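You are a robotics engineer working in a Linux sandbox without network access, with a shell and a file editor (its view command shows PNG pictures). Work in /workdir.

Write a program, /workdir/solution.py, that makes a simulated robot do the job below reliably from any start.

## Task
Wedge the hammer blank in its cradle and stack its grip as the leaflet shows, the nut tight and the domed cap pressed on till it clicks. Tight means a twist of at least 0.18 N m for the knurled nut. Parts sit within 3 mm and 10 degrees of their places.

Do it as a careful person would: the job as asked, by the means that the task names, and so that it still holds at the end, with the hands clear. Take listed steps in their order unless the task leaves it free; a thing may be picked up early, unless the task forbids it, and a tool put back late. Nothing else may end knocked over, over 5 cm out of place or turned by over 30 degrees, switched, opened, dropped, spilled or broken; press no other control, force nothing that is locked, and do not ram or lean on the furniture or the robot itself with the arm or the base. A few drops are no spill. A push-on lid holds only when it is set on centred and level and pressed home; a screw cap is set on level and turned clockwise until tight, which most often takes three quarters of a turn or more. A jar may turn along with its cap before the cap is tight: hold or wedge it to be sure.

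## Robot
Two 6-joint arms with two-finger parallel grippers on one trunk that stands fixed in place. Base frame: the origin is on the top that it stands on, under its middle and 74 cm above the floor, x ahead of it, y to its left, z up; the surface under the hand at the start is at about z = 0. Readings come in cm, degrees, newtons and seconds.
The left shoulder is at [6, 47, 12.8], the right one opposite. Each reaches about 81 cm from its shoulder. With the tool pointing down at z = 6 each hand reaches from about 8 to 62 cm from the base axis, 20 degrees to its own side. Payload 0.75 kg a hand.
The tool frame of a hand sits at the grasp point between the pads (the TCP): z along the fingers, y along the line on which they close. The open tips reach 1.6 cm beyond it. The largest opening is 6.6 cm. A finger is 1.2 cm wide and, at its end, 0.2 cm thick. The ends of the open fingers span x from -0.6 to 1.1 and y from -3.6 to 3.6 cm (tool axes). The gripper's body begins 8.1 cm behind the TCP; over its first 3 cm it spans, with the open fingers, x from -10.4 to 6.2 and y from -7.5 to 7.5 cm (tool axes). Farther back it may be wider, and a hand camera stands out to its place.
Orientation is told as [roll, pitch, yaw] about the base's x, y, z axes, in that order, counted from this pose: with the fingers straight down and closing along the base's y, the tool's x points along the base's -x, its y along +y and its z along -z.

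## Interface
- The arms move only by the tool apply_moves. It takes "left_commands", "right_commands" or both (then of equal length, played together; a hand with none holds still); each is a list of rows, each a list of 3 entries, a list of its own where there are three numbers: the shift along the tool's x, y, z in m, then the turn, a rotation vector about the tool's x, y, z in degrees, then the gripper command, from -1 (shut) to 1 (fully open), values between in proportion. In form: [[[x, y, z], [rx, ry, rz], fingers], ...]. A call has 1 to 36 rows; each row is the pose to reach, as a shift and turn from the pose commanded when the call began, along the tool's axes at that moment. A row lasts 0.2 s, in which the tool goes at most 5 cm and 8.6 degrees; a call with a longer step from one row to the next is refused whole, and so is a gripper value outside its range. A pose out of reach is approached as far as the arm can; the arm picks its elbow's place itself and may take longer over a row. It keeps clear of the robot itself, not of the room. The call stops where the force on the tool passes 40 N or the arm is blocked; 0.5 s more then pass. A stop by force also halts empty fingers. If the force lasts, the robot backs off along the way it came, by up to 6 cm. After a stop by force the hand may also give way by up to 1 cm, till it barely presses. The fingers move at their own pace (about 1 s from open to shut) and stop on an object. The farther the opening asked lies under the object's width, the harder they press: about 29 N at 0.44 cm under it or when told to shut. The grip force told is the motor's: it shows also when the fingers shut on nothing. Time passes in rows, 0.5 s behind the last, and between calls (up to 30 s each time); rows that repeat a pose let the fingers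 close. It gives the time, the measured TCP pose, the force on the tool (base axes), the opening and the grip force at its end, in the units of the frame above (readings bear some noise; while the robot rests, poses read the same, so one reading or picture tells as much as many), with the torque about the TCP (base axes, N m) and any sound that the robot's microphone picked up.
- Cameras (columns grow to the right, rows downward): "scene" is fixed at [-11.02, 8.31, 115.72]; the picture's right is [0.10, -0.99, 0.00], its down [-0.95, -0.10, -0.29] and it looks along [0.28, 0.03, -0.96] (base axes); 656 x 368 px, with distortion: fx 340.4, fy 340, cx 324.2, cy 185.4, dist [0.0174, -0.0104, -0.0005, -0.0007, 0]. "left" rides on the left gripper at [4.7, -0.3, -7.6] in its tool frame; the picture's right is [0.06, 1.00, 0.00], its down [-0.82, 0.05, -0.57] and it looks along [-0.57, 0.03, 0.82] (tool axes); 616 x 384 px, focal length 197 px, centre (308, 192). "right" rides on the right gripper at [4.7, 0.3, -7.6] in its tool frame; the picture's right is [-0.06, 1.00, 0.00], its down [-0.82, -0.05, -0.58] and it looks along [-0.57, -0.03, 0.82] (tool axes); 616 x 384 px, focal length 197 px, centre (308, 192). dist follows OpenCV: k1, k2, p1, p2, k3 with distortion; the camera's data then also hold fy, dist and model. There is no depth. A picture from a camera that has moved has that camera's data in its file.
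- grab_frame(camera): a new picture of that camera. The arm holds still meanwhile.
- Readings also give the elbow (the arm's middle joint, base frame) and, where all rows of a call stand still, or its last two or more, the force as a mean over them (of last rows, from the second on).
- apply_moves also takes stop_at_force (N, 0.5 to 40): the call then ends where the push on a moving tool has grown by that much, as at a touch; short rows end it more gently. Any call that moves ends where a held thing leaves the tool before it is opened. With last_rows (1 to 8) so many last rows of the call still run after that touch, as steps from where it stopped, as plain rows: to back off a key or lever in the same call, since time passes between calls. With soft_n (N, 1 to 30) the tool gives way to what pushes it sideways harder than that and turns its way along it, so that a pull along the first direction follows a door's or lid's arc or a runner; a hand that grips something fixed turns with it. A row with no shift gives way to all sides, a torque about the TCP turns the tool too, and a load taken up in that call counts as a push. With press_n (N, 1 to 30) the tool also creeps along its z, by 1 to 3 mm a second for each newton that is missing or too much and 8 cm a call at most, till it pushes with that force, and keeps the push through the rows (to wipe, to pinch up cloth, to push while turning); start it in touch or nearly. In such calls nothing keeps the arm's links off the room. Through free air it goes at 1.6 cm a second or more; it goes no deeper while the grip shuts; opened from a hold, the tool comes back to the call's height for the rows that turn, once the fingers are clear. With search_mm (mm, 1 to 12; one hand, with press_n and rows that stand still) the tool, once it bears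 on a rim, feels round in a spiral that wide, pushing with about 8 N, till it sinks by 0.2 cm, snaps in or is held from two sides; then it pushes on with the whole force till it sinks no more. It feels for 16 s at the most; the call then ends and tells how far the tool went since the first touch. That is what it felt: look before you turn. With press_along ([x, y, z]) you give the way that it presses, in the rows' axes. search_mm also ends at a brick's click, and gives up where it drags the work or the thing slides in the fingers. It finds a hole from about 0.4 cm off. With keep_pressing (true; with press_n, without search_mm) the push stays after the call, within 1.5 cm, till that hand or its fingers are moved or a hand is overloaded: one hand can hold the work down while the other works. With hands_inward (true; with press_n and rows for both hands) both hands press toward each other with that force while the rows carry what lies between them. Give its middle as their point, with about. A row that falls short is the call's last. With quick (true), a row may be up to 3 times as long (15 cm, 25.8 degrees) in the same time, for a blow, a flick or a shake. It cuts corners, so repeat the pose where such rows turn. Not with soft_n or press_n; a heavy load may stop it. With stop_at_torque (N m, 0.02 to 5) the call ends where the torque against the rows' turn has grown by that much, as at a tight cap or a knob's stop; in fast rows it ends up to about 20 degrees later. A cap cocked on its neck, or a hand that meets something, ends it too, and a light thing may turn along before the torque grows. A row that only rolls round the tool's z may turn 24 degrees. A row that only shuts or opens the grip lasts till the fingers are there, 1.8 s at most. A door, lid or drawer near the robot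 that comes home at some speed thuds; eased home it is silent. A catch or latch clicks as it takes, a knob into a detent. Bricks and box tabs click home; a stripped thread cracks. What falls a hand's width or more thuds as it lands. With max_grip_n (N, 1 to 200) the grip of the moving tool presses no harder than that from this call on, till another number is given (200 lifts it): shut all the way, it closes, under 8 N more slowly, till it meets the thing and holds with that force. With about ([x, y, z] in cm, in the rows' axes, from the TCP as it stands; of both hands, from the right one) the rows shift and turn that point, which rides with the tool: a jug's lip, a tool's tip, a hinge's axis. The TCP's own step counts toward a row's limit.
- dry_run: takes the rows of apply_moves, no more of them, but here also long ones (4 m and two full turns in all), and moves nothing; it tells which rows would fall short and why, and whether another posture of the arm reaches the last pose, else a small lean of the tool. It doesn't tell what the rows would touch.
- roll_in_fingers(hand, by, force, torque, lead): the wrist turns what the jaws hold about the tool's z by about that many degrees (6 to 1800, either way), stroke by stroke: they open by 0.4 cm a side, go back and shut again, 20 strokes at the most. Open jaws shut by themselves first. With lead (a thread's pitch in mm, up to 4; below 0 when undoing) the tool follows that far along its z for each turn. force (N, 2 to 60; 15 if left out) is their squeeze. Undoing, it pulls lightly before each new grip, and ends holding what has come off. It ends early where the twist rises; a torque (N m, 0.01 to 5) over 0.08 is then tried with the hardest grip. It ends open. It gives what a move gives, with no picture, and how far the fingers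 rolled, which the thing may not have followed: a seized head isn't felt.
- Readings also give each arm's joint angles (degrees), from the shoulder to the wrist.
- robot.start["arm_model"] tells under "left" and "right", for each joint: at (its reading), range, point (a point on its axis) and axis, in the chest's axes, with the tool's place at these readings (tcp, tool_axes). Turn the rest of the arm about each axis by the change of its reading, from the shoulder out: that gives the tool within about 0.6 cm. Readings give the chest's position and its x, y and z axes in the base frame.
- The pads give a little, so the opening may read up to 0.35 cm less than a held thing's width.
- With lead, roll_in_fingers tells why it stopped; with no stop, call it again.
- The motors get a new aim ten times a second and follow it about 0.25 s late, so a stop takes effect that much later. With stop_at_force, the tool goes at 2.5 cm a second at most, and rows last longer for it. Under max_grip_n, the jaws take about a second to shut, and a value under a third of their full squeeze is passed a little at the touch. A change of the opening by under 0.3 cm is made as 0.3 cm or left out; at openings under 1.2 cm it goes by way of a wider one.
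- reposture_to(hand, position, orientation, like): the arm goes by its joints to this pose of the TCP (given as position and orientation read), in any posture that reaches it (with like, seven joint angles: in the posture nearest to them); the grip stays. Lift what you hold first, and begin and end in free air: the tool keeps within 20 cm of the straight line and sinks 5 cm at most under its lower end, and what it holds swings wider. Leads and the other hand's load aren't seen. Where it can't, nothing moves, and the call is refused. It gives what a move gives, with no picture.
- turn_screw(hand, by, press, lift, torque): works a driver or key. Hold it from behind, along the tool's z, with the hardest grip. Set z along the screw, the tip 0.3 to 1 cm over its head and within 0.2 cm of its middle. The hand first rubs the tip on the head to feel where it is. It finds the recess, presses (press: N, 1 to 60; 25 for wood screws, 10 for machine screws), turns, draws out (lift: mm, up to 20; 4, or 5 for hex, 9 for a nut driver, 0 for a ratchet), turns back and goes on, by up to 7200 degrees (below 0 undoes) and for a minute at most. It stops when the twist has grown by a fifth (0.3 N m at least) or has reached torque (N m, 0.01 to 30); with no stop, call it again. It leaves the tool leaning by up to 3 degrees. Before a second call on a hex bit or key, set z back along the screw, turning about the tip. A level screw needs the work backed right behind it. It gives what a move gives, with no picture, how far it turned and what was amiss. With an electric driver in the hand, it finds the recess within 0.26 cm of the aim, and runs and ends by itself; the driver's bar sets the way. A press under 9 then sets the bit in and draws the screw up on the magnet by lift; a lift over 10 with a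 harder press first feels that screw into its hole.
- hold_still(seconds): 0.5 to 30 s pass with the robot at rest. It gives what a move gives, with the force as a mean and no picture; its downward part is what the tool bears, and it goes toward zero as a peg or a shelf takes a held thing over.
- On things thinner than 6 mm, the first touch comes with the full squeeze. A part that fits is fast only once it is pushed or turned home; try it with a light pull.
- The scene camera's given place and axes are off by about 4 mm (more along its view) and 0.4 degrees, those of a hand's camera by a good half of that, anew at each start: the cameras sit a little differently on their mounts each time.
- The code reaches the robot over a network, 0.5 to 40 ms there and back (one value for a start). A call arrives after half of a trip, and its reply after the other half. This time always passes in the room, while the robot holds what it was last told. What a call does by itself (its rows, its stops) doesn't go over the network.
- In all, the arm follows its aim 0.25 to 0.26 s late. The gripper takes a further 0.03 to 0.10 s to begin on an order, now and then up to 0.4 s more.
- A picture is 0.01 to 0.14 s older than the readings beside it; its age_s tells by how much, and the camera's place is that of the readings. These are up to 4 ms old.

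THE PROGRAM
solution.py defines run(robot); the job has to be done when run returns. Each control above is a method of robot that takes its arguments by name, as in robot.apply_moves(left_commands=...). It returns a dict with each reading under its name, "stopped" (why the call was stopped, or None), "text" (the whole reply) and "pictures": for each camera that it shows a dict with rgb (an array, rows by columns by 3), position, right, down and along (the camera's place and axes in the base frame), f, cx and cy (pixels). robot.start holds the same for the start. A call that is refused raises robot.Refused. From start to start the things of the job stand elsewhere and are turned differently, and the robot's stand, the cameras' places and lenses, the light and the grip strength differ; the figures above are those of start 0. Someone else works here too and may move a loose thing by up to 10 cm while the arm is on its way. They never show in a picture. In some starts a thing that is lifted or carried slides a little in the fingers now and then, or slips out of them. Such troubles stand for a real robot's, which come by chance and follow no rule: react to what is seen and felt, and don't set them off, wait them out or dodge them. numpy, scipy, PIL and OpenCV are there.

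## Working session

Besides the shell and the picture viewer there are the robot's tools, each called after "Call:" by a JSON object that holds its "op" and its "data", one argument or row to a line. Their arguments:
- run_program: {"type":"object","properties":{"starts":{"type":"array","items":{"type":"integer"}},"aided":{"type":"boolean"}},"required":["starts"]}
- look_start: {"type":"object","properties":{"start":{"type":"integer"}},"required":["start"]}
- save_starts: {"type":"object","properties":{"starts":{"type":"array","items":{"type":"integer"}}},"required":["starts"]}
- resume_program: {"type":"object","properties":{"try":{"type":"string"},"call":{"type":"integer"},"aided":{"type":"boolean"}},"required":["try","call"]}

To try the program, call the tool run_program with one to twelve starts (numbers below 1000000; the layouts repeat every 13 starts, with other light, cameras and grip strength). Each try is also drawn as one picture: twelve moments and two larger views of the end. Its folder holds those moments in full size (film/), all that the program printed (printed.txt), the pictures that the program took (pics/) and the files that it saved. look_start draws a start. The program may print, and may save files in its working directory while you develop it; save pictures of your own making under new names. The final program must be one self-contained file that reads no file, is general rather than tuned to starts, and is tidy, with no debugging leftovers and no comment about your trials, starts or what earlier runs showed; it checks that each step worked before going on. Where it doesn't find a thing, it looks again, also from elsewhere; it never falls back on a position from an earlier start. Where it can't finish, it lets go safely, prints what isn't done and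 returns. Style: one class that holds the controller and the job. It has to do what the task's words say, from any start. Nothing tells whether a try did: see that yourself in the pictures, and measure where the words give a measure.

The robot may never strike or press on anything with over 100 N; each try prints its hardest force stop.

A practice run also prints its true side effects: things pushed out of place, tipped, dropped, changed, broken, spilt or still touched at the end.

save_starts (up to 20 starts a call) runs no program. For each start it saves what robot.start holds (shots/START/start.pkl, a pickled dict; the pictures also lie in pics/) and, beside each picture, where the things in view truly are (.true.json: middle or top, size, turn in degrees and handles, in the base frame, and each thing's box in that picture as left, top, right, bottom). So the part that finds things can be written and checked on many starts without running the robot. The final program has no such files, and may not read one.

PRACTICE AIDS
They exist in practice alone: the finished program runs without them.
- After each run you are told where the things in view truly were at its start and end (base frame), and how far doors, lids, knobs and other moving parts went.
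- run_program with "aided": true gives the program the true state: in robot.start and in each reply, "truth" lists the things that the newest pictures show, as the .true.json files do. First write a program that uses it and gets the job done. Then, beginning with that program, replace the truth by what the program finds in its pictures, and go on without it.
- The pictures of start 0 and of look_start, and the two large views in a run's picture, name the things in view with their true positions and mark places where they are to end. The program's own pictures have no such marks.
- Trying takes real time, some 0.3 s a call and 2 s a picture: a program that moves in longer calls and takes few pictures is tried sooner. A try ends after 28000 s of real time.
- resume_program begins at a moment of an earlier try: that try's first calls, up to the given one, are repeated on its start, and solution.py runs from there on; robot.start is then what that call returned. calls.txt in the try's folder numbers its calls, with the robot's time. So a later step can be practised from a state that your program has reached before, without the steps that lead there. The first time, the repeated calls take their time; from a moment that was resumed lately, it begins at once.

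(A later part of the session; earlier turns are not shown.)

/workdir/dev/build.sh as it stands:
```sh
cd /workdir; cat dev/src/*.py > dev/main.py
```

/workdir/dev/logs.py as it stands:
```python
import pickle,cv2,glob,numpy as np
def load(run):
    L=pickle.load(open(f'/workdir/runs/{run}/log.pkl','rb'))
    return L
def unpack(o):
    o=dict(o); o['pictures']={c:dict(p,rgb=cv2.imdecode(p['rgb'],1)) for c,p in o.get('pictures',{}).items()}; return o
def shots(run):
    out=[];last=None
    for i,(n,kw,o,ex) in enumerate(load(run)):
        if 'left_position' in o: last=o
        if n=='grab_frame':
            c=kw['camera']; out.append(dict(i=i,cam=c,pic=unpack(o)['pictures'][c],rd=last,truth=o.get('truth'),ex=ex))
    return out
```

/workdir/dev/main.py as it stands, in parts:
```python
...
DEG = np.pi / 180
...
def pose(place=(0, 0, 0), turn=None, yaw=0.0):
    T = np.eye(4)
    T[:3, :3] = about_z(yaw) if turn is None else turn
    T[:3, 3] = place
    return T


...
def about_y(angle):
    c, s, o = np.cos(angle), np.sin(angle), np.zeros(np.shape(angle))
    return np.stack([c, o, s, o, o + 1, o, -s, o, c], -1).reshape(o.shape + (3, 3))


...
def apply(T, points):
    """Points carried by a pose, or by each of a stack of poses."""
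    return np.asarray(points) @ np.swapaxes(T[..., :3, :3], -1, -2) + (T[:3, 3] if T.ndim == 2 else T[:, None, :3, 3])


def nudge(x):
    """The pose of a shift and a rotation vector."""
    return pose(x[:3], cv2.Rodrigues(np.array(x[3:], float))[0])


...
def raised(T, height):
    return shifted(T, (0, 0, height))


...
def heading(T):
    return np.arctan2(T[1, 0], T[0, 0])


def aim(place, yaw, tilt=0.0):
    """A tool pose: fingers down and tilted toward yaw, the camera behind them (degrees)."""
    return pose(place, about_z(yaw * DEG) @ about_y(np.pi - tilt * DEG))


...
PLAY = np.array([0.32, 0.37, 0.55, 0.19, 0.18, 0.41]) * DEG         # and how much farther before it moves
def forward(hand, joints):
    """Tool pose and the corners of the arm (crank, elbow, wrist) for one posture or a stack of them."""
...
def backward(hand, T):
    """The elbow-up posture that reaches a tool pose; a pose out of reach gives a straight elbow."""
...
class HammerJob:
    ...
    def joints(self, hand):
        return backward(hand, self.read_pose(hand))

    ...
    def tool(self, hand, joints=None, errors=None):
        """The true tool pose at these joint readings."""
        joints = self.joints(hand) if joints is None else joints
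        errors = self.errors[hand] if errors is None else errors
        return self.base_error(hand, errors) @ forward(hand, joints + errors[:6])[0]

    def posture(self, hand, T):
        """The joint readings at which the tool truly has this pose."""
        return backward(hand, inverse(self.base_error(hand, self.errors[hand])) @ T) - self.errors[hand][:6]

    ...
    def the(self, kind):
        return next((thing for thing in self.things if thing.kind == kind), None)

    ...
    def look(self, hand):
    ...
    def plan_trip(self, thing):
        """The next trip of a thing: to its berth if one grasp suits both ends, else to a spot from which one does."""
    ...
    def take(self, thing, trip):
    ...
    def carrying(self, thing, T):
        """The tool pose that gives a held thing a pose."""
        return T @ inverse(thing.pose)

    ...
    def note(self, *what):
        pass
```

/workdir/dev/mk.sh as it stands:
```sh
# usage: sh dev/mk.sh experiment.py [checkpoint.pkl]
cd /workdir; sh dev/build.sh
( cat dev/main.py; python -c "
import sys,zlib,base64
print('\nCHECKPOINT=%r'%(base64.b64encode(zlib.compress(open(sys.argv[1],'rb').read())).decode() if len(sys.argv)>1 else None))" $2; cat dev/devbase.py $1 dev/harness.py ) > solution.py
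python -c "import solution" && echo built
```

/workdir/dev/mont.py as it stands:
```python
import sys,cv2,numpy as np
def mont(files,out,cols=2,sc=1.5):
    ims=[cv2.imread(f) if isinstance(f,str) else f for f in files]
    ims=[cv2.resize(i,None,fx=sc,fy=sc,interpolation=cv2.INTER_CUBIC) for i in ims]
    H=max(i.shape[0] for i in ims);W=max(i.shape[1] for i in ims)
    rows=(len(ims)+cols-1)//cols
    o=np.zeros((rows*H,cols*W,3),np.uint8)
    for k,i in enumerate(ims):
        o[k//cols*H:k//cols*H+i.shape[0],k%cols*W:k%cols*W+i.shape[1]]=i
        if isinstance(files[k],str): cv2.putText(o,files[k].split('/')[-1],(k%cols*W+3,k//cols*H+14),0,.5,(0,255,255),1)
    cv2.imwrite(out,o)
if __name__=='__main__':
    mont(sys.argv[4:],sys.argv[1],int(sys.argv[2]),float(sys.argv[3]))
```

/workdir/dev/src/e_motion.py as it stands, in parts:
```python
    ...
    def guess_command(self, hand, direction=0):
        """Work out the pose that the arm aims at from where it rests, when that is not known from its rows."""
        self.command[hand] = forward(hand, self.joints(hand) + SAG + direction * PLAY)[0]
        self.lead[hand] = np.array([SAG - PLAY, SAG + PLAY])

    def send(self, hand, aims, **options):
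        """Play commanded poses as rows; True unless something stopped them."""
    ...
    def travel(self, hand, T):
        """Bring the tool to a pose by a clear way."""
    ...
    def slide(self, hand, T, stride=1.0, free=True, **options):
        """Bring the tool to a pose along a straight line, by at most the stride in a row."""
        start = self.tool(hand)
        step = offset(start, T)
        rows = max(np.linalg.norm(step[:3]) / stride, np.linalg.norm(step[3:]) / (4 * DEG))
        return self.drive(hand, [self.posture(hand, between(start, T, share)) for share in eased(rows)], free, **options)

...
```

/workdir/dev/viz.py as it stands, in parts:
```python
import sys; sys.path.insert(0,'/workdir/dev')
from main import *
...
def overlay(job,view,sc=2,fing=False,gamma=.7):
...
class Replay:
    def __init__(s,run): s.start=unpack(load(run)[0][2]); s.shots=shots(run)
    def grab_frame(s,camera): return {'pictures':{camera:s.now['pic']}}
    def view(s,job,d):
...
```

Call:
{"op": "run_program", "data": {
  "starts": [0],
  "aided": true
}}

```text
start 0: the program ran to its end; ended at 203 s after 131 calls; force stops 0; side effects: grip guard is still touched; picture: runs/008_start0/film.png
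truly, at the start (base frame, cm): forged hammer blank middle [32.8, 23.6, 9.4], turned -85.0 degrees; oak wedge middle [27.5, 0.5, 2.3], turned -88.0 degrees; brass guard middle [1.3, -15.9, 0.4], turned -136.0 degrees; horn spacer middle [1.9, 18.5, 0.5], turned -65.0 degrees; fiber spacer middle [21.9, -11.4, 0.4], turned -127.0 degrees; leather washer middle [22.6, 41.6, 0.6], turned -90.0 degrees; leather washer middle [10.6, -0.8, 0.6], turned -78.0 degrees; bone ring middle [-0.7, 26.7, 0.6], turned -66.0 degrees; leather washer middle [16.4, -25.2, 0.6], turned -62.0 degrees; leather washer middle [11.1, 22.4, 0.6], turned -142.0 degrees; fiber spacer middle [19.0, 36.3, 0.4], turned -75.0 degrees; horn spacer middle [0.9, -10.0, 0.5], turned -97.0 degrees; steel pommel middle [25.0, 26.4, 0.5], turned -134.0 degrees; knurled nut middle [22.7, -2.9, 0.6], turned -61.0 degrees; domed cap middle [22.6, -20.9, 0.8], turned -70.0 degrees; mug middle [49.0, -39.5, 4.8], turned -99.0 degrees
truly, at the end (base frame, cm): forged hammer blank middle [25.9, 8.0, 4.2], turned -90.0 degrees; oak wedge middle [20.0, 8.4, 6.2], turned -79.0 degrees; brass guard middle [17.2, 10.5, 22.2], turned -90.0 degrees; horn spacer middle [1.9, 18.5, 0.5], turned -65.0 degrees; fiber spacer middle [21.9, -11.4, 0.4], turned -127.0 degrees; leather washer middle [22.6, 41.6, 0.6], turned -90.0 degrees; leather washer middle [10.6, -0.8, 0.6], turned -78.0 degrees; bone ring middle [-0.7, 26.7, 0.6], turned -66.0 degrees; leather washer middle [16.4, -25.2, 0.6], turned -62.0 degrees; leather washer middle [11.1, 22.4, 0.6], turned -142.0 degrees; fiber spacer middle [19.0, 36.3, 0.4], turned -75.0 degrees; horn spacer middle [0.9, -10.0, 0.5], turned -97.0 degrees; steel pommel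 middle [25.0, 26.4, 0.5], turned -134.0 degrees; knurled nut middle [22.7, -2.9, 0.6], turned -61.0 degrees; leaflet middle [47.3, 19.3, 13.3], turned -92.0 degrees; grip chart middle [40.1, -17.6, 13.3], turned -105.0 degrees
Traceback (most recent call last):
  File "solution.py", line 1196, in run
    rec.job = Dev(rec); rec.job.main()
                        ~~~~~~~~~~~~^^
  File "solution.py", line 1171, in main
    s.checkpoint(k); s.bring(k)
                     ~~~~~~~^^^
  File "solution.py", line 1117, in bring
    getattr(self, "fit_ring" if kind in GRIP else "fit_" + kind)(thing, trip.end)
    ~~~~~~~~~~~~~~~~~~~~~~~~~~~~~~~~~~~~~~~~~~~~~~~~~~~~~~~~~~~~^^^^^^^^^^^^^^^^^
  File "solution.py", line 1092, in fit_ring
    raise Setback("the ring or the blank is not as expected")
<run_path>.Setback: the ring or the blank is not as expected

calls 131 real 197 cpu 8
```

```bash
cd /workdir && cat > dev/pics.py <<'E'
# usage: pics.py run cols scale crop(x0,x1,y0,y1|all) calls...   overlays the job's belief right after the picture
import sys;sys.path.insert(0,'/workdir/dev')
from viz import *
run,cols,sc,crop=sys.argv[1],int(sys.argv[2]),float(sys.argv[3]),sys.argv[4]
L=load(run); out=[]
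import os,re
base=int(os.environ.get('BASE',0))
want=[]
for a in sys.argv[5:]:
    if '-' in a: p,q=map(int,a.split('-')); want+=[i for i in range(p,q+1) if i-base<len(L) and L[i-base][0]=='grab_frame']
    else: want.append(int(a))
for c in want:
    i=c-base; n,kw,o,ex=L[i]; h=kw['camera']; rd=next(L[k][2] for k in range(i,-1,-1) if 'left_position' in L[k][2])
    ex=L[min(i+1,len(L)-1)][3]
    j=HammerJob.__new__(HammerJob); j.reply=rd; j.errors=ex['errors']; j.mount=ex['mount']; j.covariance=np.zeros((36,36)); j.last_look={h:np.zeros(6)}
    j.things=[SimpleNamespace(kind=k,pose=T,holder=hd,built=b) for k,T,hd,b in ex['things']] if not os.environ.get('RAW') else []
    class R:
        @staticmethod
        def grab_frame(camera): return unpack(o)
    j.robot=R; im=overlay(j,HammerJob.look(j,h),sc)
    if crop!='all': x0,x1,y0,y1=[int(float(v)*sc) for v in crop.split(',')]; im=im[y0:y1,x0:x1].copy()
    cv2.putText(im,str(c),(3,16),0,.6,(0,255,0),2); out.append(im)
mont(out,'/workdir/tmp/a.png',cols,1)
E
grep -v "fit \(leather\|pommel\|fiber\|nut\|horn\|chart\|leaflet\|cap\)" runs/008_start0/notes.txt | cut -c1-190 | head -120
```

```text
8 12s cradle True
10 17s   fit cradle 0.92 235 1 [ 0.22 -0.12  0.36] [-0.41 -0.04  0.1 ]
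12 23s   fit cradle 0.84 80 0 [-0.05  0.06  0.01] [ 0.02 -0.05 -0.01]
14 26s   fit cradle 0.91 134 0 [0.01 0.1  0.06] [ 0.13 -0.07  0.05]
16 29s   fit cradle 0.95 110 0 [ 0.02 -0.05 -0.06] [-0.01 -0.13 -0.02]
19 37s cradle True
21 42s   fit cradle 0.89 198 0 [ 0.07 -0.16  0.08] [-0.51 -0.2  -0.07]
23 48s   fit cradle 0.87 227 0 [ 0.04  0.03 -0.05] [ 0.01 -0.01 -0.05]
25 51s   fit cradle 0.92 139 0 [-0.01 -0.05 -0.03] [-0.22 -0.04  0.  ]
27 54s   fit cradle 0.94 134 2 [-0.04 -0.18 -0.01] [-0.17  0.    0.02]
27 54s things 18
27 54s CHECKPOINT blank
27 54s trip blank left True 0.01
29 57s   fit blank 0.66 209 1 [-0.11 -0.49 -0.03] [ 0.   -0.14  0.13]
29 57s   fit cradle 0.90 66 0 [-0.04 -0.   -0.04] [-0.01  0.01  0.03]
30 60s settle [0.03 0.09 0.23] 0.56 [-0.16 -0.53  0.2   0.16 -0.09  0.12]
31 60s   fit blank 0.63 264 0 [ 0.01  0.01 -0.  ] [ 0.02 -0.08  0.05]
31 60s   fit cradle 0.92 18 0 [-0.   -0.    0.03] [-0.03 -0.01  0.02]
32 62s settle [-0.08  0.13 -0.09] 0.26 [-0.12  0.1   0.06 -0.22  0.   -0.05]
33 63s settle [-0.14 -0.1   0.07] 0.27 [-0.    0.09 -0.25 -0.07 -0.1   0.  ]
34 64s settle [ 0.03  0.07 -0.01] 0.14 [-0.01 -0.21  0.27 -0.07 -0.18  0.01]
37 68s   fit blank 0.70 254 0 [0.03 0.04 0.02] [ 0.12 -0.39  0.02]
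37 68s   fit cradle 0.85 31 0 [0.   0.02 0.02] [-0.01 -0.01  0.02]
39 73s   fit blank 0.62 253 0 [-0.04 -0.   -0.01] [-0.02  0.14 -0.08]
39 73s   fit cradle 0.87 182 0 [ 0.01  0.03 -0.01] [ 0.01 -0.01  0.03]
39 73s settle [ 0.06 -0.27 -1.69] 0.52 [ 0.3   0.7   2.29  0.09 -2.68 -0.1 ]
40 74s settle [ 0.24  0.47 -0.01] 0.71 [-0.45 -0.25  0.36 -0.1   0.28  0.16]
41 76s settle [-0.23 -0.09  0.29] 0.60 [ 0.01 -0.29 -0.18  0.03 -0.13 -0.  ]
42 77s settle [0.08 0.01 0.07] 0.12 [-0.05 -0.27  0.24  0.08 -0.06 -0.06]
43 78s settle [0.06 0.   0.07] 0.12 [-0.04 -0.23  0.18  0.08 -0.04 -0.06]
44 79s settle [-0.09 -0.06 -0.1 ] 0.03 [ 0.04  0.25 -0.15  0.01 -0.07  0.04]
45 80s settle [-0.02 -0.04 -0.11] 0.13 [ 0.02  0.23 -0.1   0.04  0.    0.01]
46 81s settle [-0.15 -0.05  0.08] 0.28 [ 0.   -0.05 -0.08  0.02 -0.15 -0.  ]
47 82s settle [0.11 0.15 0.04] 0.24 [-0.03 -0.08  0.03 -0.15  0.23 -0.02]
48 82s   fit blank 0.65 255 0 [-0.01 -0.01  0.  ] [-0.03  0.02 -0.04]
48 82s   fit cradle 0.84 187 0 [ 0.01 -0.01  0.03] [-0.01 -0.04  0.02]
48 82s settle [0.09 0.15 0.05] 0.21 [-0.04 -0.11  0.05 -0.15  0.19 -0.08]
49 84s settle [ 0.07 -0.07  0.03] 0.15 [ 0.01 -0.04  0.    0.13  0.08 -0.06]
50 85s settle [-0.05  0.07 -0.  ] 0.16 [-0.02 -0.04  0.06 -0.12 -0.1   0.05]
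51 86s settle [0.16 0.13 0.  ] 0.34 [-0.03  0.01 -0.02 -0.1   0.34  0.02]
52 87s settle [ 0.04 -0.11 -0.01] 0.24 [-0.04  0.01  0.01  0.23 -0.01 -0.12]
53 88s settle [ 0.   -0.02 -0.04] 0.15 [ 0.01 -0.02  0.09  0.01 -0.1  -0.14]
54 91s blank [ 0.64 -0.06  2.1 ]
55 91s   fit blank 0.39 241 7 [0.01 0.06 0.05] [-0.15 -0.03 -0.03]
55 91s   fit cradle 0.85 195 1 [ 0.03 -0.02  0.04] [ 0.   -0.02 -0.04]
57 92s   fit blank 0.44 274 8 [-0.32 -0.25  0.19] [ 0.96  0.92 -0.43]
57 92s   fit cradle 0.84 193 0 [ 0.01  0.   -0.01] [-0.02 -0.   -0.03]
59 95s   fit blank 0.42 193 6 [-0.02  0.1   0.02] [ 0.06 -0.11 -0.04]
59 95s   fit cradle 0.81 175 1 [ 0.02 -0.03 -0.  ] [-0.02 -0.02 -0.07]
59 95s blank [ 0.32  0.09  1.84  0.03 -0.02  0.  ]
59 95s CHECKPOINT wedge
59 95s trip wedge left False 1.83
61 102s   fit wedge 0.93 56 1 [ 0.21  0.04 -0.05] [ 0.    0.   -0.37]
61 102s   fit cradle 0.66 200 1 [-0.04  0.01 -0.04] [0.01 0.04 0.05]
62 104s settle [ 0.06 -0.    0.18] 0.37 [ 0.04 -0.63  0.78 -0.04 -0.49  0.15]
63 104s   fit wedge 0.83 72 1 [-0.02 -0.   -0.01] [ 0.   -0.07 -0.03]
63 104s   fit cradle 0.73 195 1 [-0.01 -0.01 -0.02] [0.01 0.04 0.07]
64 106s settle [0.05 0.17 0.01] 0.20 [-0.14 -0.18  0.34 -0.06 -0.03  0.01]
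65 107s settle [0.01 0.09 0.04] 0.12 [-0.07 -0.25  0.37 -0.04 -0.22 -0.02]
68 110s   fit wedge 0.83 43 0 [ 0.07  0.03 -0.07] [ 0.05 -0.21 -0.18]
68 110s   fit cradle 0.70 203 4 [-0.05 -0.02  0.02] [-0.05  0.02  0.04]
70 116s   fit wedge 0.92 42 0 [-0.    0.   -0.01] [0.02 0.09 0.02]
70 116s   fit cradle 0.98 20 1 [-0.03 -0.05 -0.07] [-0.05  0.01  0.  ]
70 116s   fit bone 0.67 72 1 [ 0.16 -0.08  0.06] [-0.02  0.02  0.88]
74 123s trip wedge left True 0.63
76 128s   fit wedge 0.96 54 0 [-0.04 -0.09  0.02] [0.   0.   0.15]
76 128s   fit cradle 0.81 233 1 [ 0.01  0.05 -0.  ] [ 0.05 -0.03 -0.03]
76 128s   fit bone 0.72 21 0 [-0.    0.04  0.06] [-0.02  0.02 -0.29]
77 130s settle [-0.03  0.09  0.23] 0.86 [-0.05 -0.89  0.15 -0.04 -0.23 -0.37]
78 132s settle [ 0.07 -0.06 -0.22] 0.73 [-0.01  0.78 -0.06 -0.11  0.11  0.29]
79 132s   fit wedge 0.94 64 1 [-0.01 -0.03 -0.02] [ 0.03 -0.01 -0.02]
79 132s   fit cradle 0.82 219 1 [ 0.   -0.01 -0.03] [ 0.1  -0.03 -0.03]
79 132s   fit bone none
80 134s settle [0.01 0.04 0.  ] 0.13 [-0.07  0.14 -0.13  0.    0.07 -0.14]
83 137s   fit wedge 0.91 54 0 [-0.06  0.03  0.08] [-0.57  0.33 -0.1 ]
83 137s   fit cradle 0.76 257 1 [0.03 0.04 0.01] [ 0.    0.01 -0.02]
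85 141s   fit wedge 0.96 55 0 [ 0.02 -0.01  0.02] [ 0.26 -0.33  0.08]
85 141s   fit cradle 0.83 164 1 [ 0.01 -0.03 -0.01] [0.01 0.03 0.1 ]
85 141s settle [-0.23  0.2  -0.48] 1.01 [-0.22  0.23  0.24  0.52 -1.32  0.09]
86 143s settle [-0.33  0.13 -0.42] 0.26 [ 0.21  0.69 -0.33  0.13 -0.42  0.16]
87 144s settle [-0.28 -0.16 -0.42] 0.53 [ 0.36  0.44  0.14  0.15 -0.29  0.02]
88 145s settle [-0.27 -0.25 -0.39] 0.75 [ 0.34  0.58 -0.11  0.33  0.17 -0.08]
89 147s settle [-0.24 -0.31 -0.38] 0.47 [ 0.36  0.28  0.34  0.27 -0.16  0.21]
90 148s settle [-0.23 -0.34 -0.36] 0.64 [ 0.33  0.3   0.26  0.37 -0.01  0.05]
91 150s settle [-0.27 -0.36 -0.35] 0.71 [0.31 0.34 0.13 0.53 0.12 0.06]
92 151s settle [-0.26 -0.36 -0.27] 0.77 [ 0.32  0.19  0.22  0.46  0.05 -0.21]
93 152s settle [-0.28 -0.33 -0.24] 0.65 [ 0.28  0.19  0.11  0.55  0.11 -0.03]
94 152s   fit wedge 0.96 57 3 [-0.02 -0.05  0.15] [0.37 0.22 0.11]
94 152s   fit cradle 0.80 170 0 [ 0.01 -0.02 -0.03] [ 0.03 -0.    0.03]
94 152s settle [-0.32 -0.31 -0.33] 0.40 [0.49 0.38 0.11 0.25 0.11 0.45]
95 153s settle [-0.29 -0.27 -0.15] 0.32 [0.4  0.08 0.15 0.3  0.04 0.17]
96 155s settle [-0.28 -0.25 -0.14] 0.49 [ 0.33  0.04  0.16  0.37 -0.03 -0.08]
97 156s settle [-0.21 -0.25  0.08] 0.31 [ 0.28 -0.12  0.01  0.32  0.34 -0.01]
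98 157s settle [-0.16 -0.2   0.08] 0.22 [ 0.26 -0.11  0.03  0.17  0.29  0.01]
99 158s settle [-0.08  0.01  0.05] 0.33 [ 0.06  0.23 -0.46  0.08  0.43 -0.32]
100 159s settle [-0.02  0.07  0.09] 0.41 [ 0.   -0.26  0.18 -0.08 -0.33  0.01]
101 160s settle [0.01 0.1  0.07] 0.18 [ 0.    0.06 -0.21 -0.15  0.12  0.05]
102 162s settle [0.05 0.1  0.11] 0.37 [-0.05 -0.24  0.16 -0.18 -0.27 -0.04]
103 164s wedge 1.50 [-0.08  2.14  2.69] [-6.6, 1.6, 22.0] time: 163.5
left_position: [20.55, 7.64, 7.54]
left_orientation: [-3.7, 30.7, -0.9]
left_wrist_force
105 166s wedge 0.80 [-0.09  2.19  2.12] [-7.9, 5.0, 20.7] time: 165.5
left_position: [20.6, 7.65, 6.96]
left_orientation: [-3.8, 30.6, -0.8]
left_wrist_force:
107 168s wedge 0.40 [-0.07  2.25  1.67] [-6.9, 2.8, 22.9] time: 167.7
left_position: [20.66, 7.63, 6.51]
left_orientation: [-3.7, 30.5, -0.5]
left_wrist_force
109 170s wedge 0 [-0.05  2.3   1.22] [-4.0, -1.0, 22.5] time: 169.7
left_position: [20.7, 7.61, 6.06]
left_orientation: [-3.7, 30.4, -0.6]
left_wrist_force:
111 172s wedge -0.40 [-0.05  2.33  0.91] [-6.1, 2.9, 22.8] time: 171.7
left_position: [20.73, 7.63, 5.75]
left_orientation: [-4.0, 30.3, -0.7]
left_wrist_force
113 174s wedge -0.80 [-0.07  2.36  0.38] [-4.4, -2.3, 21.9] time: 173.8
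left_position: [20.77, 7.63, 5.22]
```

```bash
cd /workdir && python dev/pics.py 008_start0 3 2 160,460,120,384 31 37 39 48 55 59 63 68 85 && python - <<'E'
import sys;sys.path.insert(0,'dev')
from logs import *
L=load('008_start0')
for i in (31,35,36,37,39,53,54,55,56,57,59,85):
    n,kw,o,ex=L[i]
    print(i,n,o.get('left_grip_width'),o.get('left_wrist_force'),[(t['centre'],t['yaw'],t['tilt']) for t in o.get('truth') or [] if 'blank' in t['name']])
print(L[54][2]['text'])
E
```

```text
31 grab_frame None None [([32.8, 23.6, 9.4], -85.0, 0)]
35 apply_moves 0.59 [3.2, -3.1, 0.6] [([32.9, 23.6, 9.4], -85.0, 0)]
36 apply_moves 0.59 [1.1, -0.6, -7.4] [([32.6, 23.9, 12.6], -85.0, 1)]
37 grab_frame None None [([32.6, 23.9, 12.6], -85.0, 1)]
39 grab_frame None None [([17.3, 8.0, 14.3], -90.0, 0)]
53 apply_moves 0.59 [0.2, -1.3, -6.1] [([17.6, 8.0, 12.6], -90.0, 0)]
54 apply_moves 0.59 [-0.6, 5.1, 11.4] [([17.7, 8.0, 12.2], -89.0, 1)]
55 grab_frame None None [([17.7, 8.0, 12.2], -89.0, 1)]
56 apply_moves 1.48 [1.0, -1.1, 3.3] [([18.1, 8.0, 12.1], -89.0, 3)]
57 grab_frame None None [([18.1, 8.0, 12.1], -89.0, 3)]
59 grab_frame None None [([25.9, 8.0, 4.3], -90.0, 80)]
85 grab_frame None None [([25.9, 8.0, 4.3], -90.0, 81)]
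time: 91.2
left_position: [17.33, 7.58, 17.09]
left_orientation: [-1.4, -3.8, -88.9]
left_wrist_force: [-0.6, 5.1, 11.4]
left_moment: [0.06, 0.23, 0.05]
left_grip_width: 0.59
left_grip_force: 29.6
left_joint angles: [72.8, 8.3, 0.0, 90.5, 2.4, 77.9, -16.7]
left_elbow: [9.02, 37.2, 41.63]
right_position: [27.59, -36.57, 28.89]
right_orientation: [0.8, -2.4, 15.6]
right_wrist_force: [0.4, -0.1, 0.9]
right_moment: [0.04, -0.02, -0.01]
right_grip_width: 6.59
right_grip_force: 0.1
right_joint angles: [25.5, -23.1, 0.0, 101.3, 0.4, 99.3, 9.9]
right_elbow: [0.31, -49.69, 42.71]
left joints allow a turn about the tool's z of: [150.0, -190.0]
chest position: [0.01, -0.01, 12.81]
chest axes: [[1.0, 0.0, 0.0001], [0.0, 1.0, 0.0], [-0.0001, 0.0, 1.0]]
```

View /workdir/tmp/a.png

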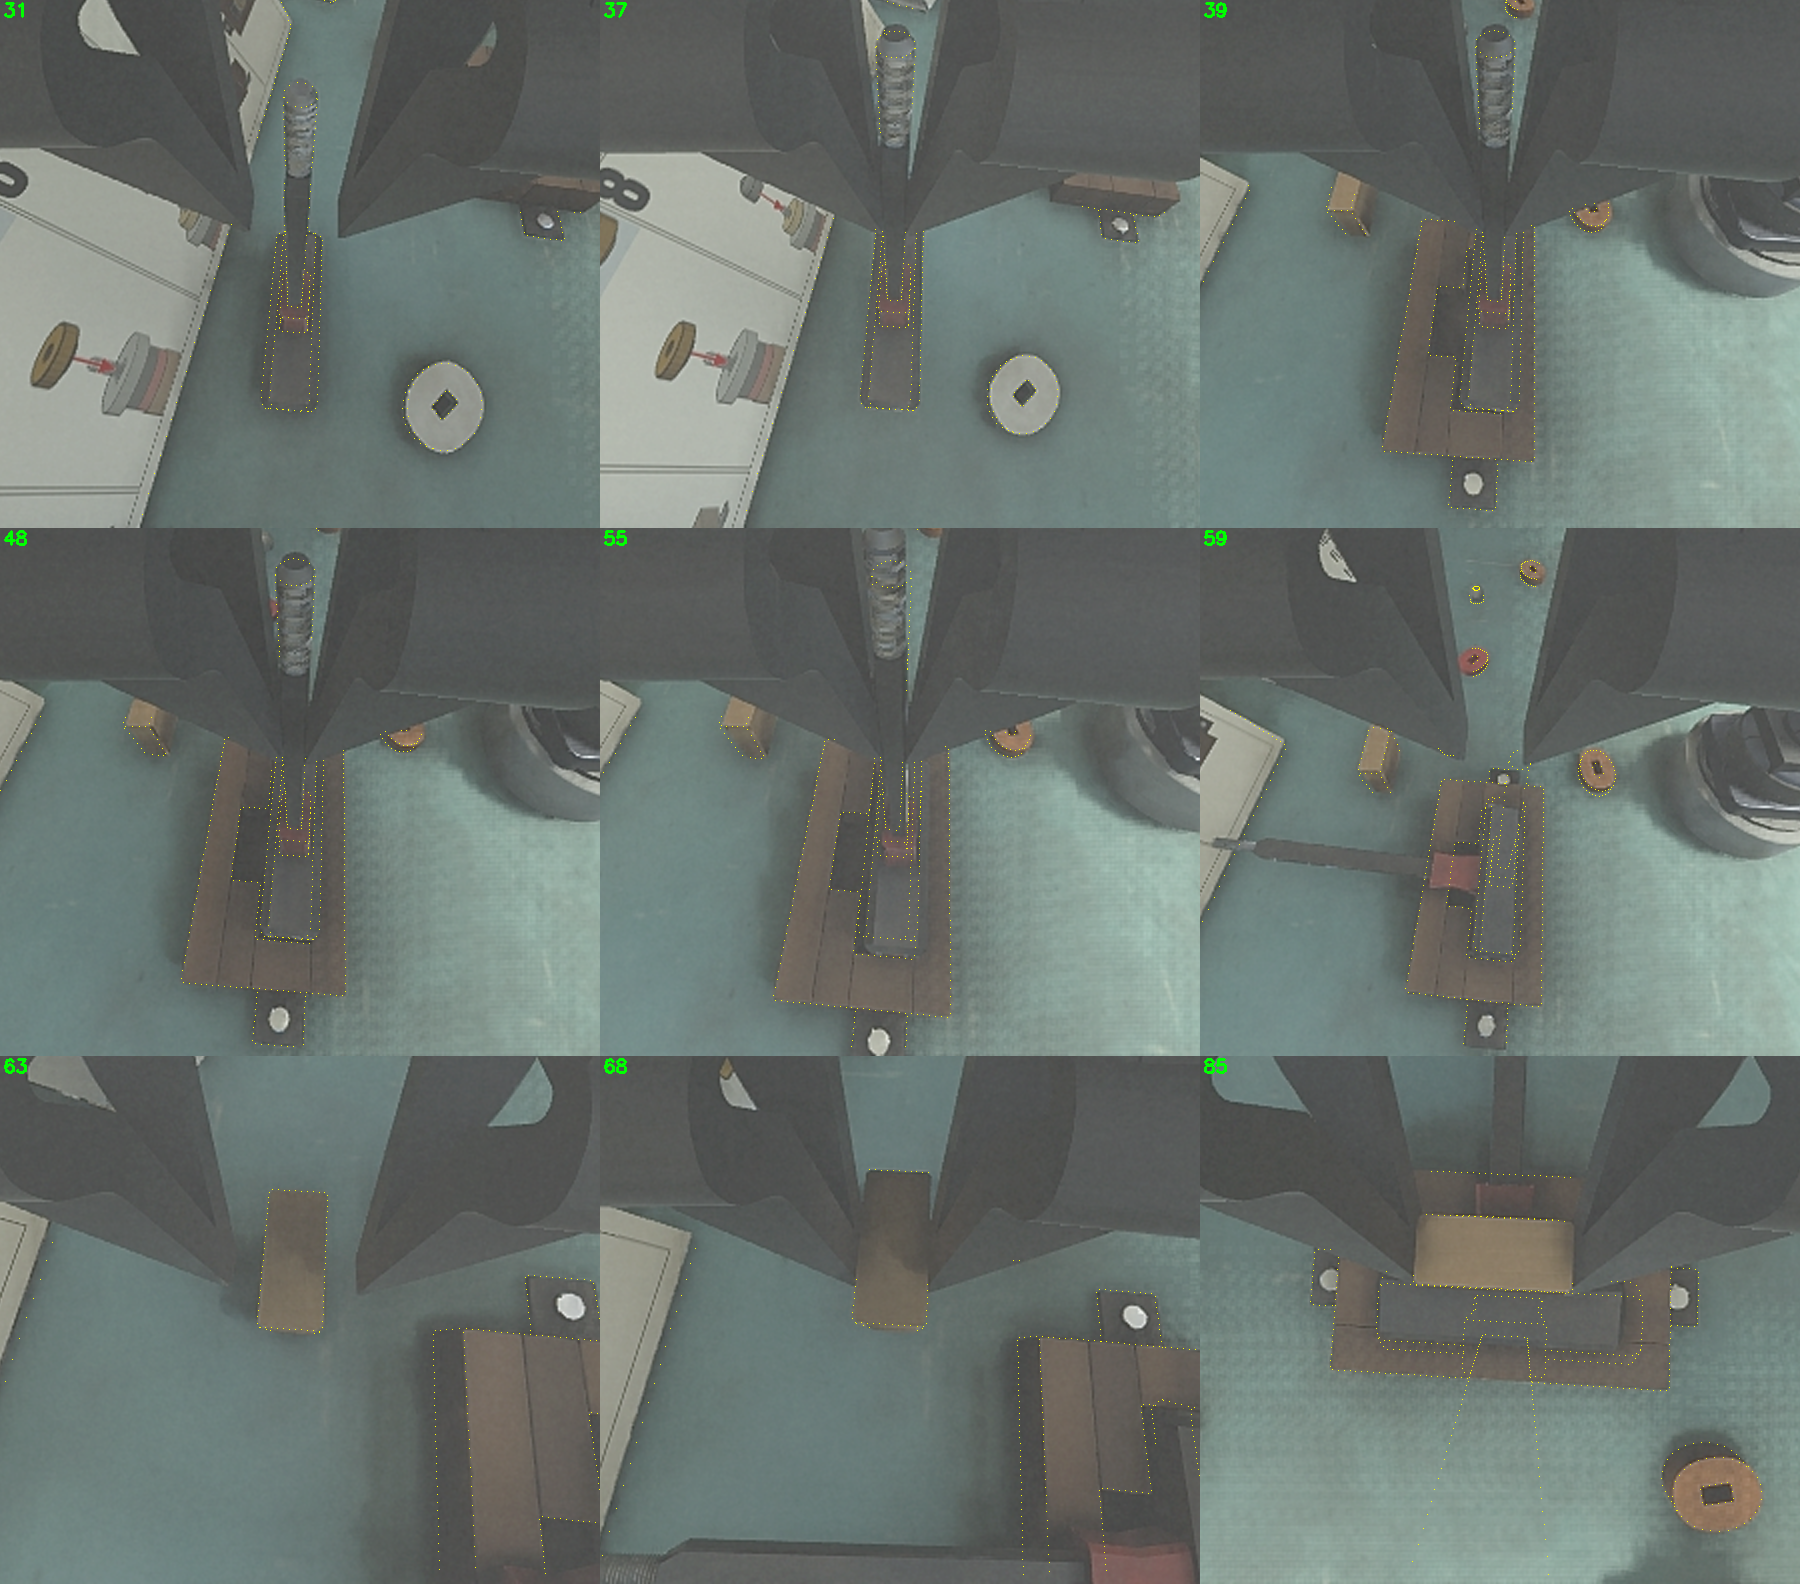

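```bash
cd /workdir && cat > dev/jt.py <<'E'
import sys;sys.path.insert(0,'/workdir/dev')
from viz import *
def rd(o,h): return pose(o[h+'_position'],Rotation.from_euler('xyz',o[h+'_orientation'],degrees=True).as_matrix()@about_y(np.pi))
def trace(run):
    L=load(run); last=L[0][2]
    for i,(n,kw,o,ex) in enumerate(L):
        if n=='apply_moves' and 'time' in o:
            h='left' if 'left_commands' in kw else 'right'
            A=np.array([backward(h,ex['command'][h]@nudge(np.r_[np.array(r[0])*100,np.array(r[1])*DEG])) for r in kw[h+'_commands']])
            yield dict(i=i,h=h,c0=backward(h,ex['command'][h])/DEG,A=A/DEG,q0=backward(h,rd(last,h))/DEG,q1=backward(h,rd(o,h))/DEG,o=o,ex=ex,t0=last['time'],t1=o['time'])
        if 'left_position' in o: last=o
if __name__=='__main__':
    for d in trace(sys.argv[1]):
        if int(sys.argv[2])<=d['i']<=int(sys.argv[3]): print(d['i'],len(d['A']),'push',d['A'][-2]-d['q0'],'moved',d['q1']-d['q0'],'lag@push',d['A'][-2]-d['q1'],'lagend',d['A'][-1]-d['q1'])
E
python dev/jt.py 008_start0 40 54; python - <<'E'
import sys;sys.path.insert(0,'dev')
from viz import *
L=load('008_start0'); ex=L[54][3]
for k,T,h,b in ex['things']:
    if k=='cradle': print(T[:3,3],heading(T)/DEG)
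print(L[53][2]['left_position'],L[53][2]['left_orientation'],L[53][2]['left_joint angles'])
E
```

```text
40 6 push [ 0.82  0.03  1.29  0.41 -2.93 -0.63] moved [ 0.75  0.95  1.93  0.19 -2.95 -0.26] lag@push [ 0.07 -0.92 -0.65  0.22  0.02 -0.38] lagend [-0.33 -1.31 -0.97  0.06  0.29  0.01]
41 3 push [-0.74 -1.69 -0.28 -0.11  0.56  0.39] moved [-0.45  0.04  0.54 -0.13  0.41  0.16] lag@push [-0.28 -1.73 -0.82  0.02  0.15  0.23] lagend [-0.1  -1.47 -1.32  0.13  0.02 -0.07]
42 3 push [-0.1  -2.08 -1.83  0.25 -0.12 -0.07] moved [ 0.06 -0.02 -0.42 -0.05 -0.07  0.06] lag@push [-0.16 -2.06 -1.41  0.3  -0.05 -0.14] lagend [-0.16 -1.63 -1.    0.2   0.03 -0.14]
43 3 push [-0.33 -2.39 -0.59  0.37 -0.11 -0.44] moved [-0.01 -0.04  0.06  0.   -0.02 -0.  ] lag@push [-0.33 -2.35 -0.64  0.37 -0.09 -0.43] lagend [-0.15 -1.75 -0.94  0.24  0.01 -0.13]
44 3 push [-0.42 -2.63 -0.38  0.48 -0.16 -0.56] moved [-0.08 -0.48  0.33  0.07  0.03 -0.1 ] lag@push [-0.34 -2.15 -0.71  0.41 -0.19 -0.46] lagend [-0.11 -1.41 -1.13  0.22 -0.05 -0.1 ]
45 3 push [ 0.11 -0.67 -1.56  0.22 -0.26  0.27] moved [ 0.02  0.02 -0.04 -0.03 -0.07  0.03] lag@push [ 0.09 -0.69 -1.51  0.25 -0.19  0.24] lagend [-0.12 -1.3  -1.16  0.25 -0.02 -0.11]
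46 3 push [ 0.1  -0.42 -1.7   0.45 -0.02 -0.1 ] moved [ 0.01  0.28 -0.03  0.02  0.15  0.01] lag@push [ 0.09 -0.71 -1.67  0.43 -0.17 -0.11] lagend [-0.12 -1.45 -1.23  0.23 -0.17 -0.11]
47 3 push [-0.12 -2.19 -1.83  0.44 -0.34 -0.11] moved [ 0.03  0.03 -0.11  0.17 -0.38  0.02] lag@push [-0.15 -2.21 -1.72  0.27  0.04 -0.13] lagend [-0.15 -1.5  -1.2   0.07  0.22 -0.13]
49 3 push [-0.38 -2.3  -0.66 -0.13  0.36 -0.54] moved [-0.05 -0.07  0.04 -0.29  0.11 -0.02] lag@push [-0.33 -2.24 -0.7   0.16  0.25 -0.52] lagend [-0.11 -1.5  -1.21  0.28  0.18 -0.18]
50 3 push [-0.11 -2.25 -1.21  0.42  0.33 -0.65] moved [ 0.03  0.   -0.05  0.25  0.18 -0.11] lag@push [-0.13 -2.26 -1.16  0.17  0.15 -0.53] lagend [-0.13 -1.52 -1.16  0.09  0.04 -0.12]
51 3 push [-0.34 -2.31 -0.65 -0.04 -0.08  0.29] moved [ 0.02 -0.05  0.08 -0.02 -0.44  0.03] lag@push [-0.36 -2.26 -0.72 -0.02  0.35  0.25] lagend [-0.15 -1.52 -1.23  0.06  0.42 -0.13]
52 3 push [-0.39 -1.51 -1.74 -0.15  0.66  0.27] moved [ 0.   -0.   -0.03 -0.33  0.35  0.14] lag@push [-0.39 -1.51 -1.71  0.18  0.32  0.13] lagend [-0.17 -1.51 -1.21  0.32  0.25 -0.26]
53 3 push [-0.48 -0.77 -1.21  0.51  0.24 -0.66] moved [-0.05  0.03 -0.08  0.22  0.09  0.02] lag@push [-0.43 -0.8  -1.13  0.29  0.15 -0.67] lagend [-0.16 -1.54 -1.13  0.22  0.15 -0.34]
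54 12 push [-0.17  0.11  3.9   0.22 -5.39 -0.86] moved [ 0.23 -0.74  3.23 -0.09 -4.58 -0.5 ] lag@push [-0.39  0.85  0.67  0.31 -0.81 -0.37] lagend [-0.39  0.12  0.18  0.31 -0.74  0.07]
[17.82  8.01  0.  ] -90.06928227379579
[17.14, 7.72, 18.22] [-1.9, -1.8, -89.8] [73.0, 9.1, 0.0, 87.3, 2.4, 82.5, -17.1]
```

View /workdir/runs/008_start0/film.png

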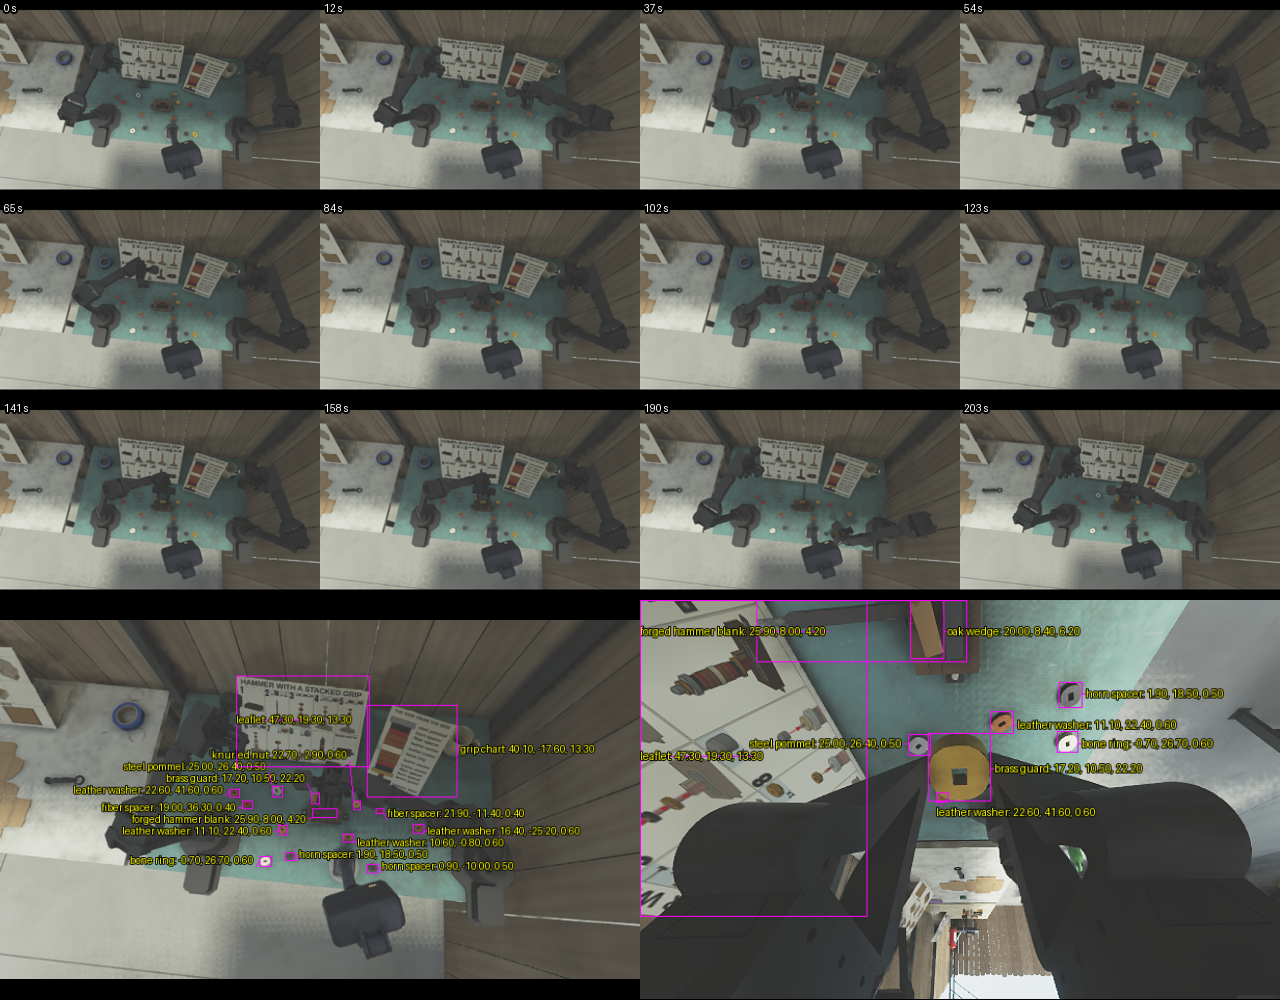

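```bash
cd /workdir && RAW=1 python dev/pics.py 008_start0 4 5 250,340,225,384 39 48 55 57
```

```text
(no output)
```

View /workdir/tmp/a.png

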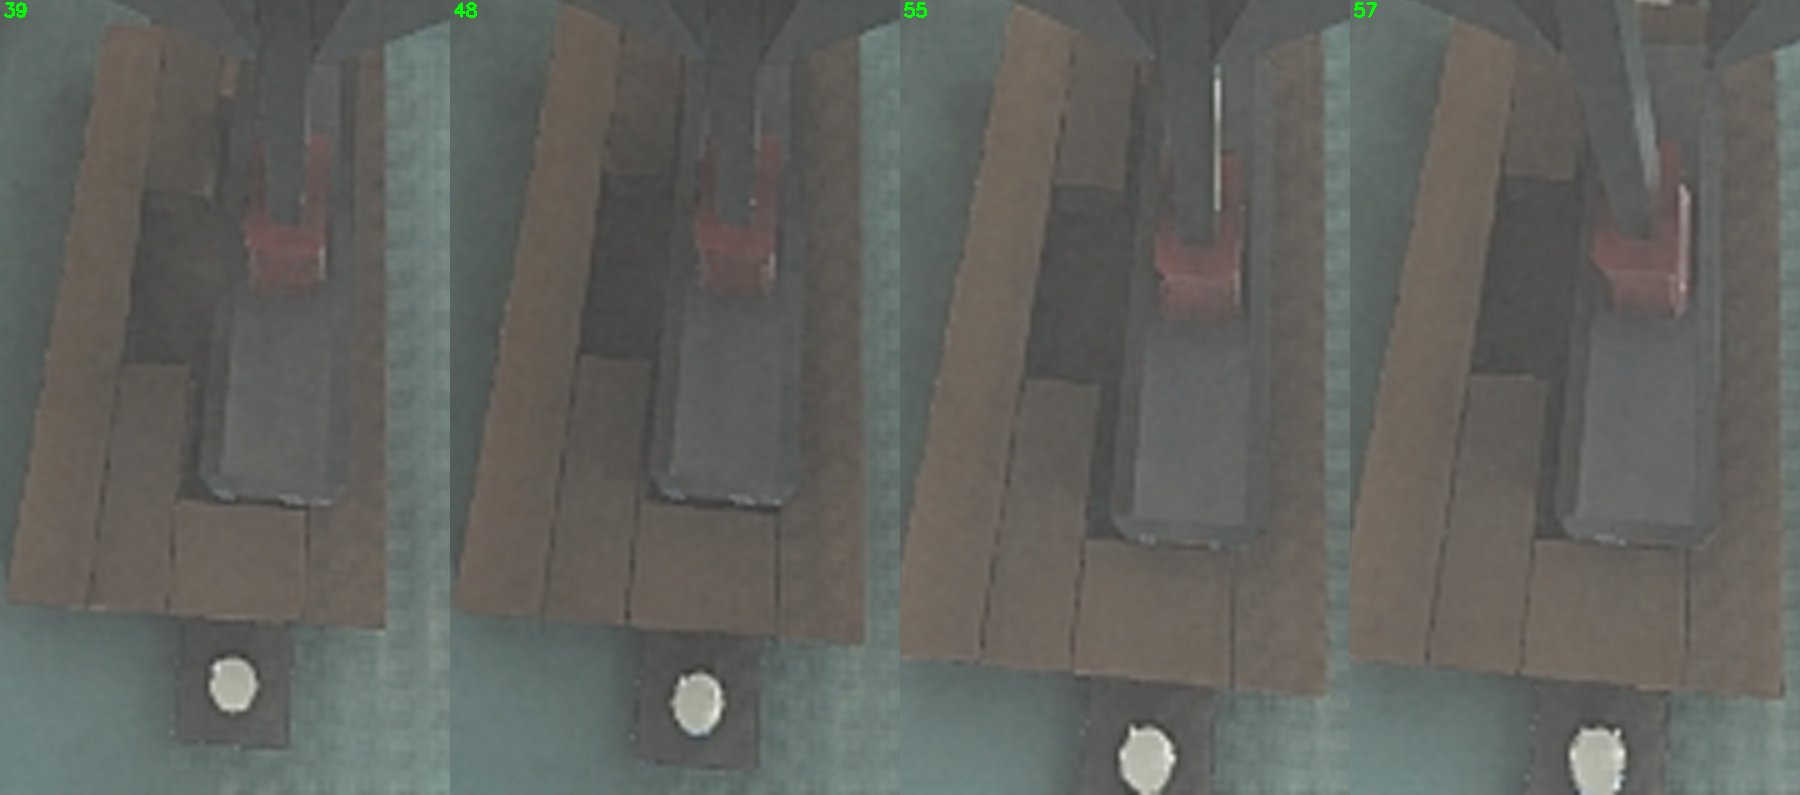

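```bash
cd /workdir && ls runs/008_start0/*.pkl && cat > dev/e5.py <<'E'
class Dev(DevBase):
    def trial(s,h,T,point,runup,rows,n,learn,relax):
        goal=s.posture(h,T); d=np.sign(s.posture(h,raised(T,-.5))-goal); d[[0,3,5]]=1
        lead=s.lead[h].mean(0)+d*PLAY; out=[]
        for k in range(n):
            back=goal+s.lead[h].mean(0)-d*(PLAY+runup*DEG)
            aims=[back]*2+[goal+lead-d*runup*DEG*(1-f) for f in np.linspace(0,1,rows)]+[goal+lead]*(1 if relax else 0)+[goal+lead-d*PLAY*.8]*relax
            s.send(h,list(forward(h,np.array(aims))[0]))
            out.append(((apply(s.tool(h),point)-apply(T,point))*10).round(1).tolist())
            if learn: lead=lead+(goal-s.joints(h))
        s.note('runup',runup,'rows',rows,'learn',learn,'relax',relax,out)
    def main(s):
        h='left'; s.guess_command(h)
        for load in (0,1):
            b=s.the('blank')
            if load:
                trip=s.plan_trip(b); s.take(b,trip); T=s.carrying(b,raised(trip.end,5)); point=b.pose[:3,3]
            else: T=aim((17.8,8,21),-90,12); point=np.array([0,0,1.])
            s.travel(h,T); s.slide(h,raised(T,1.5)); s.slide(h,T)
            for runup,rows,learn,relax in ((.5,4,0,1),(.5,4,1,1),(1,6,0,1),(1,6,1,1),(.5,4,1,0),(1,3,1,1),(.3,6,1,1)):
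                s.trial(h,T,point,runup,rows,5,learn,relax)
            for k in range(3):
                s.robot.hold_still(seconds=2) ; s.reply=s.robot.log[-1][2]; s.note('hold',(apply(s.tool(h),point)-apply(T,point))*10)
E
python - <<'E'
p='/workdir/dev/e5.py'; s=open(p).read(); s=s.replace("h='left'; s.guess_command(h)","h='left'"); open(p,'w').write(s)
E
sh dev/mk.sh dev/e5.py runs/008_start0/cp_blank_27.pkl
```

```text
runs/008_start0/cp_blank_27.pkl
runs/008_start0/cp_guard_120.pkl
runs/008_start0/cp_wedge_59.pkl
runs/008_start0/log.pkl
built
```

Call:
{"op": "resume_program", "data": {
  "try": "008_start0",
  "call": 27
}}

```text
start 0: the program ran to its end; ended at 254 s after 93 calls; force stops 0; side effects: hammer blank is still touched; picture: runs/009_start0/film.png
truly, at the start (base frame, cm): forged hammer blank middle [32.8, 23.6, 9.4], turned -85.0 degrees; oak wedge middle [27.5, 0.5, 2.3], turned -88.0 degrees; brass guard middle [1.3, -15.9, 0.4], turned -136.0 degrees; horn spacer middle [1.9, 18.5, 0.5], turned -65.0 degrees; fiber spacer middle [21.9, -11.4, 0.4], turned -127.0 degrees; leather washer middle [22.6, 41.6, 0.6], turned -90.0 degrees; leather washer middle [10.6, -0.8, 0.6], turned -78.0 degrees; bone ring middle [-0.7, 26.7, 0.6], turned -66.0 degrees; leather washer middle [16.4, -25.2, 0.6], turned -62.0 degrees; leather washer middle [11.1, 22.4, 0.6], turned -142.0 degrees; fiber spacer middle [19.0, 36.3, 0.4], turned -75.0 degrees; horn spacer middle [0.9, -10.0, 0.5], turned -97.0 degrees; steel pommel middle [25.0, 26.4, 0.5], turned -134.0 degrees; knurled nut middle [22.7, -2.9, 0.6], turned -61.0 degrees; domed cap middle [22.6, -20.9, 0.8], turned -70.0 degrees; mug middle [49.0, -39.5, 4.8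], turned -99.0 degrees
truly, at the end (base frame, cm): forged hammer blank middle [17.6, 8.2, 14.8], turned -90.0 degrees; oak wedge middle [27.5, 0.5, 2.3], turned -88.0 degrees; brass guard middle [1.3, -15.9, 0.4], turned -136.0 degrees; horn spacer middle [1.9, 18.5, 0.5], turned -65.0 degrees; fiber spacer middle [21.9, -11.4, 0.4], turned -127.0 degrees; leather washer middle [10.6, -0.8, 0.6], turned -78.0 degrees; bone ring middle [-0.7, 26.7, 0.6], turned -66.0 degrees; leather washer middle [16.4, -25.2, 0.6], turned -62.0 degrees; leather washer middle [11.1, 22.4, 0.6], turned -142.0 degrees; fiber spacer middle [19.0, 36.3, 0.4], turned -75.0 degrees; horn spacer middle [0.9, -10.0, 0.5], turned -97.0 degrees; steel pommel middle [25.0, 26.4, 0.5], turned -134.0 degrees; knurled nut middle [22.7, -2.9, 0.6], turned -61.0 degrees; domed cap middle [22.6, -20.9, 0.8], turned -70.0 degrees; grip chart middle [40.1, -17.6, 13.3], turned -105.0 degrees; mug middle [49.0, -39.5, 4.8], turned -99.0 degrees
calls 93 real 195 cpu 1
```

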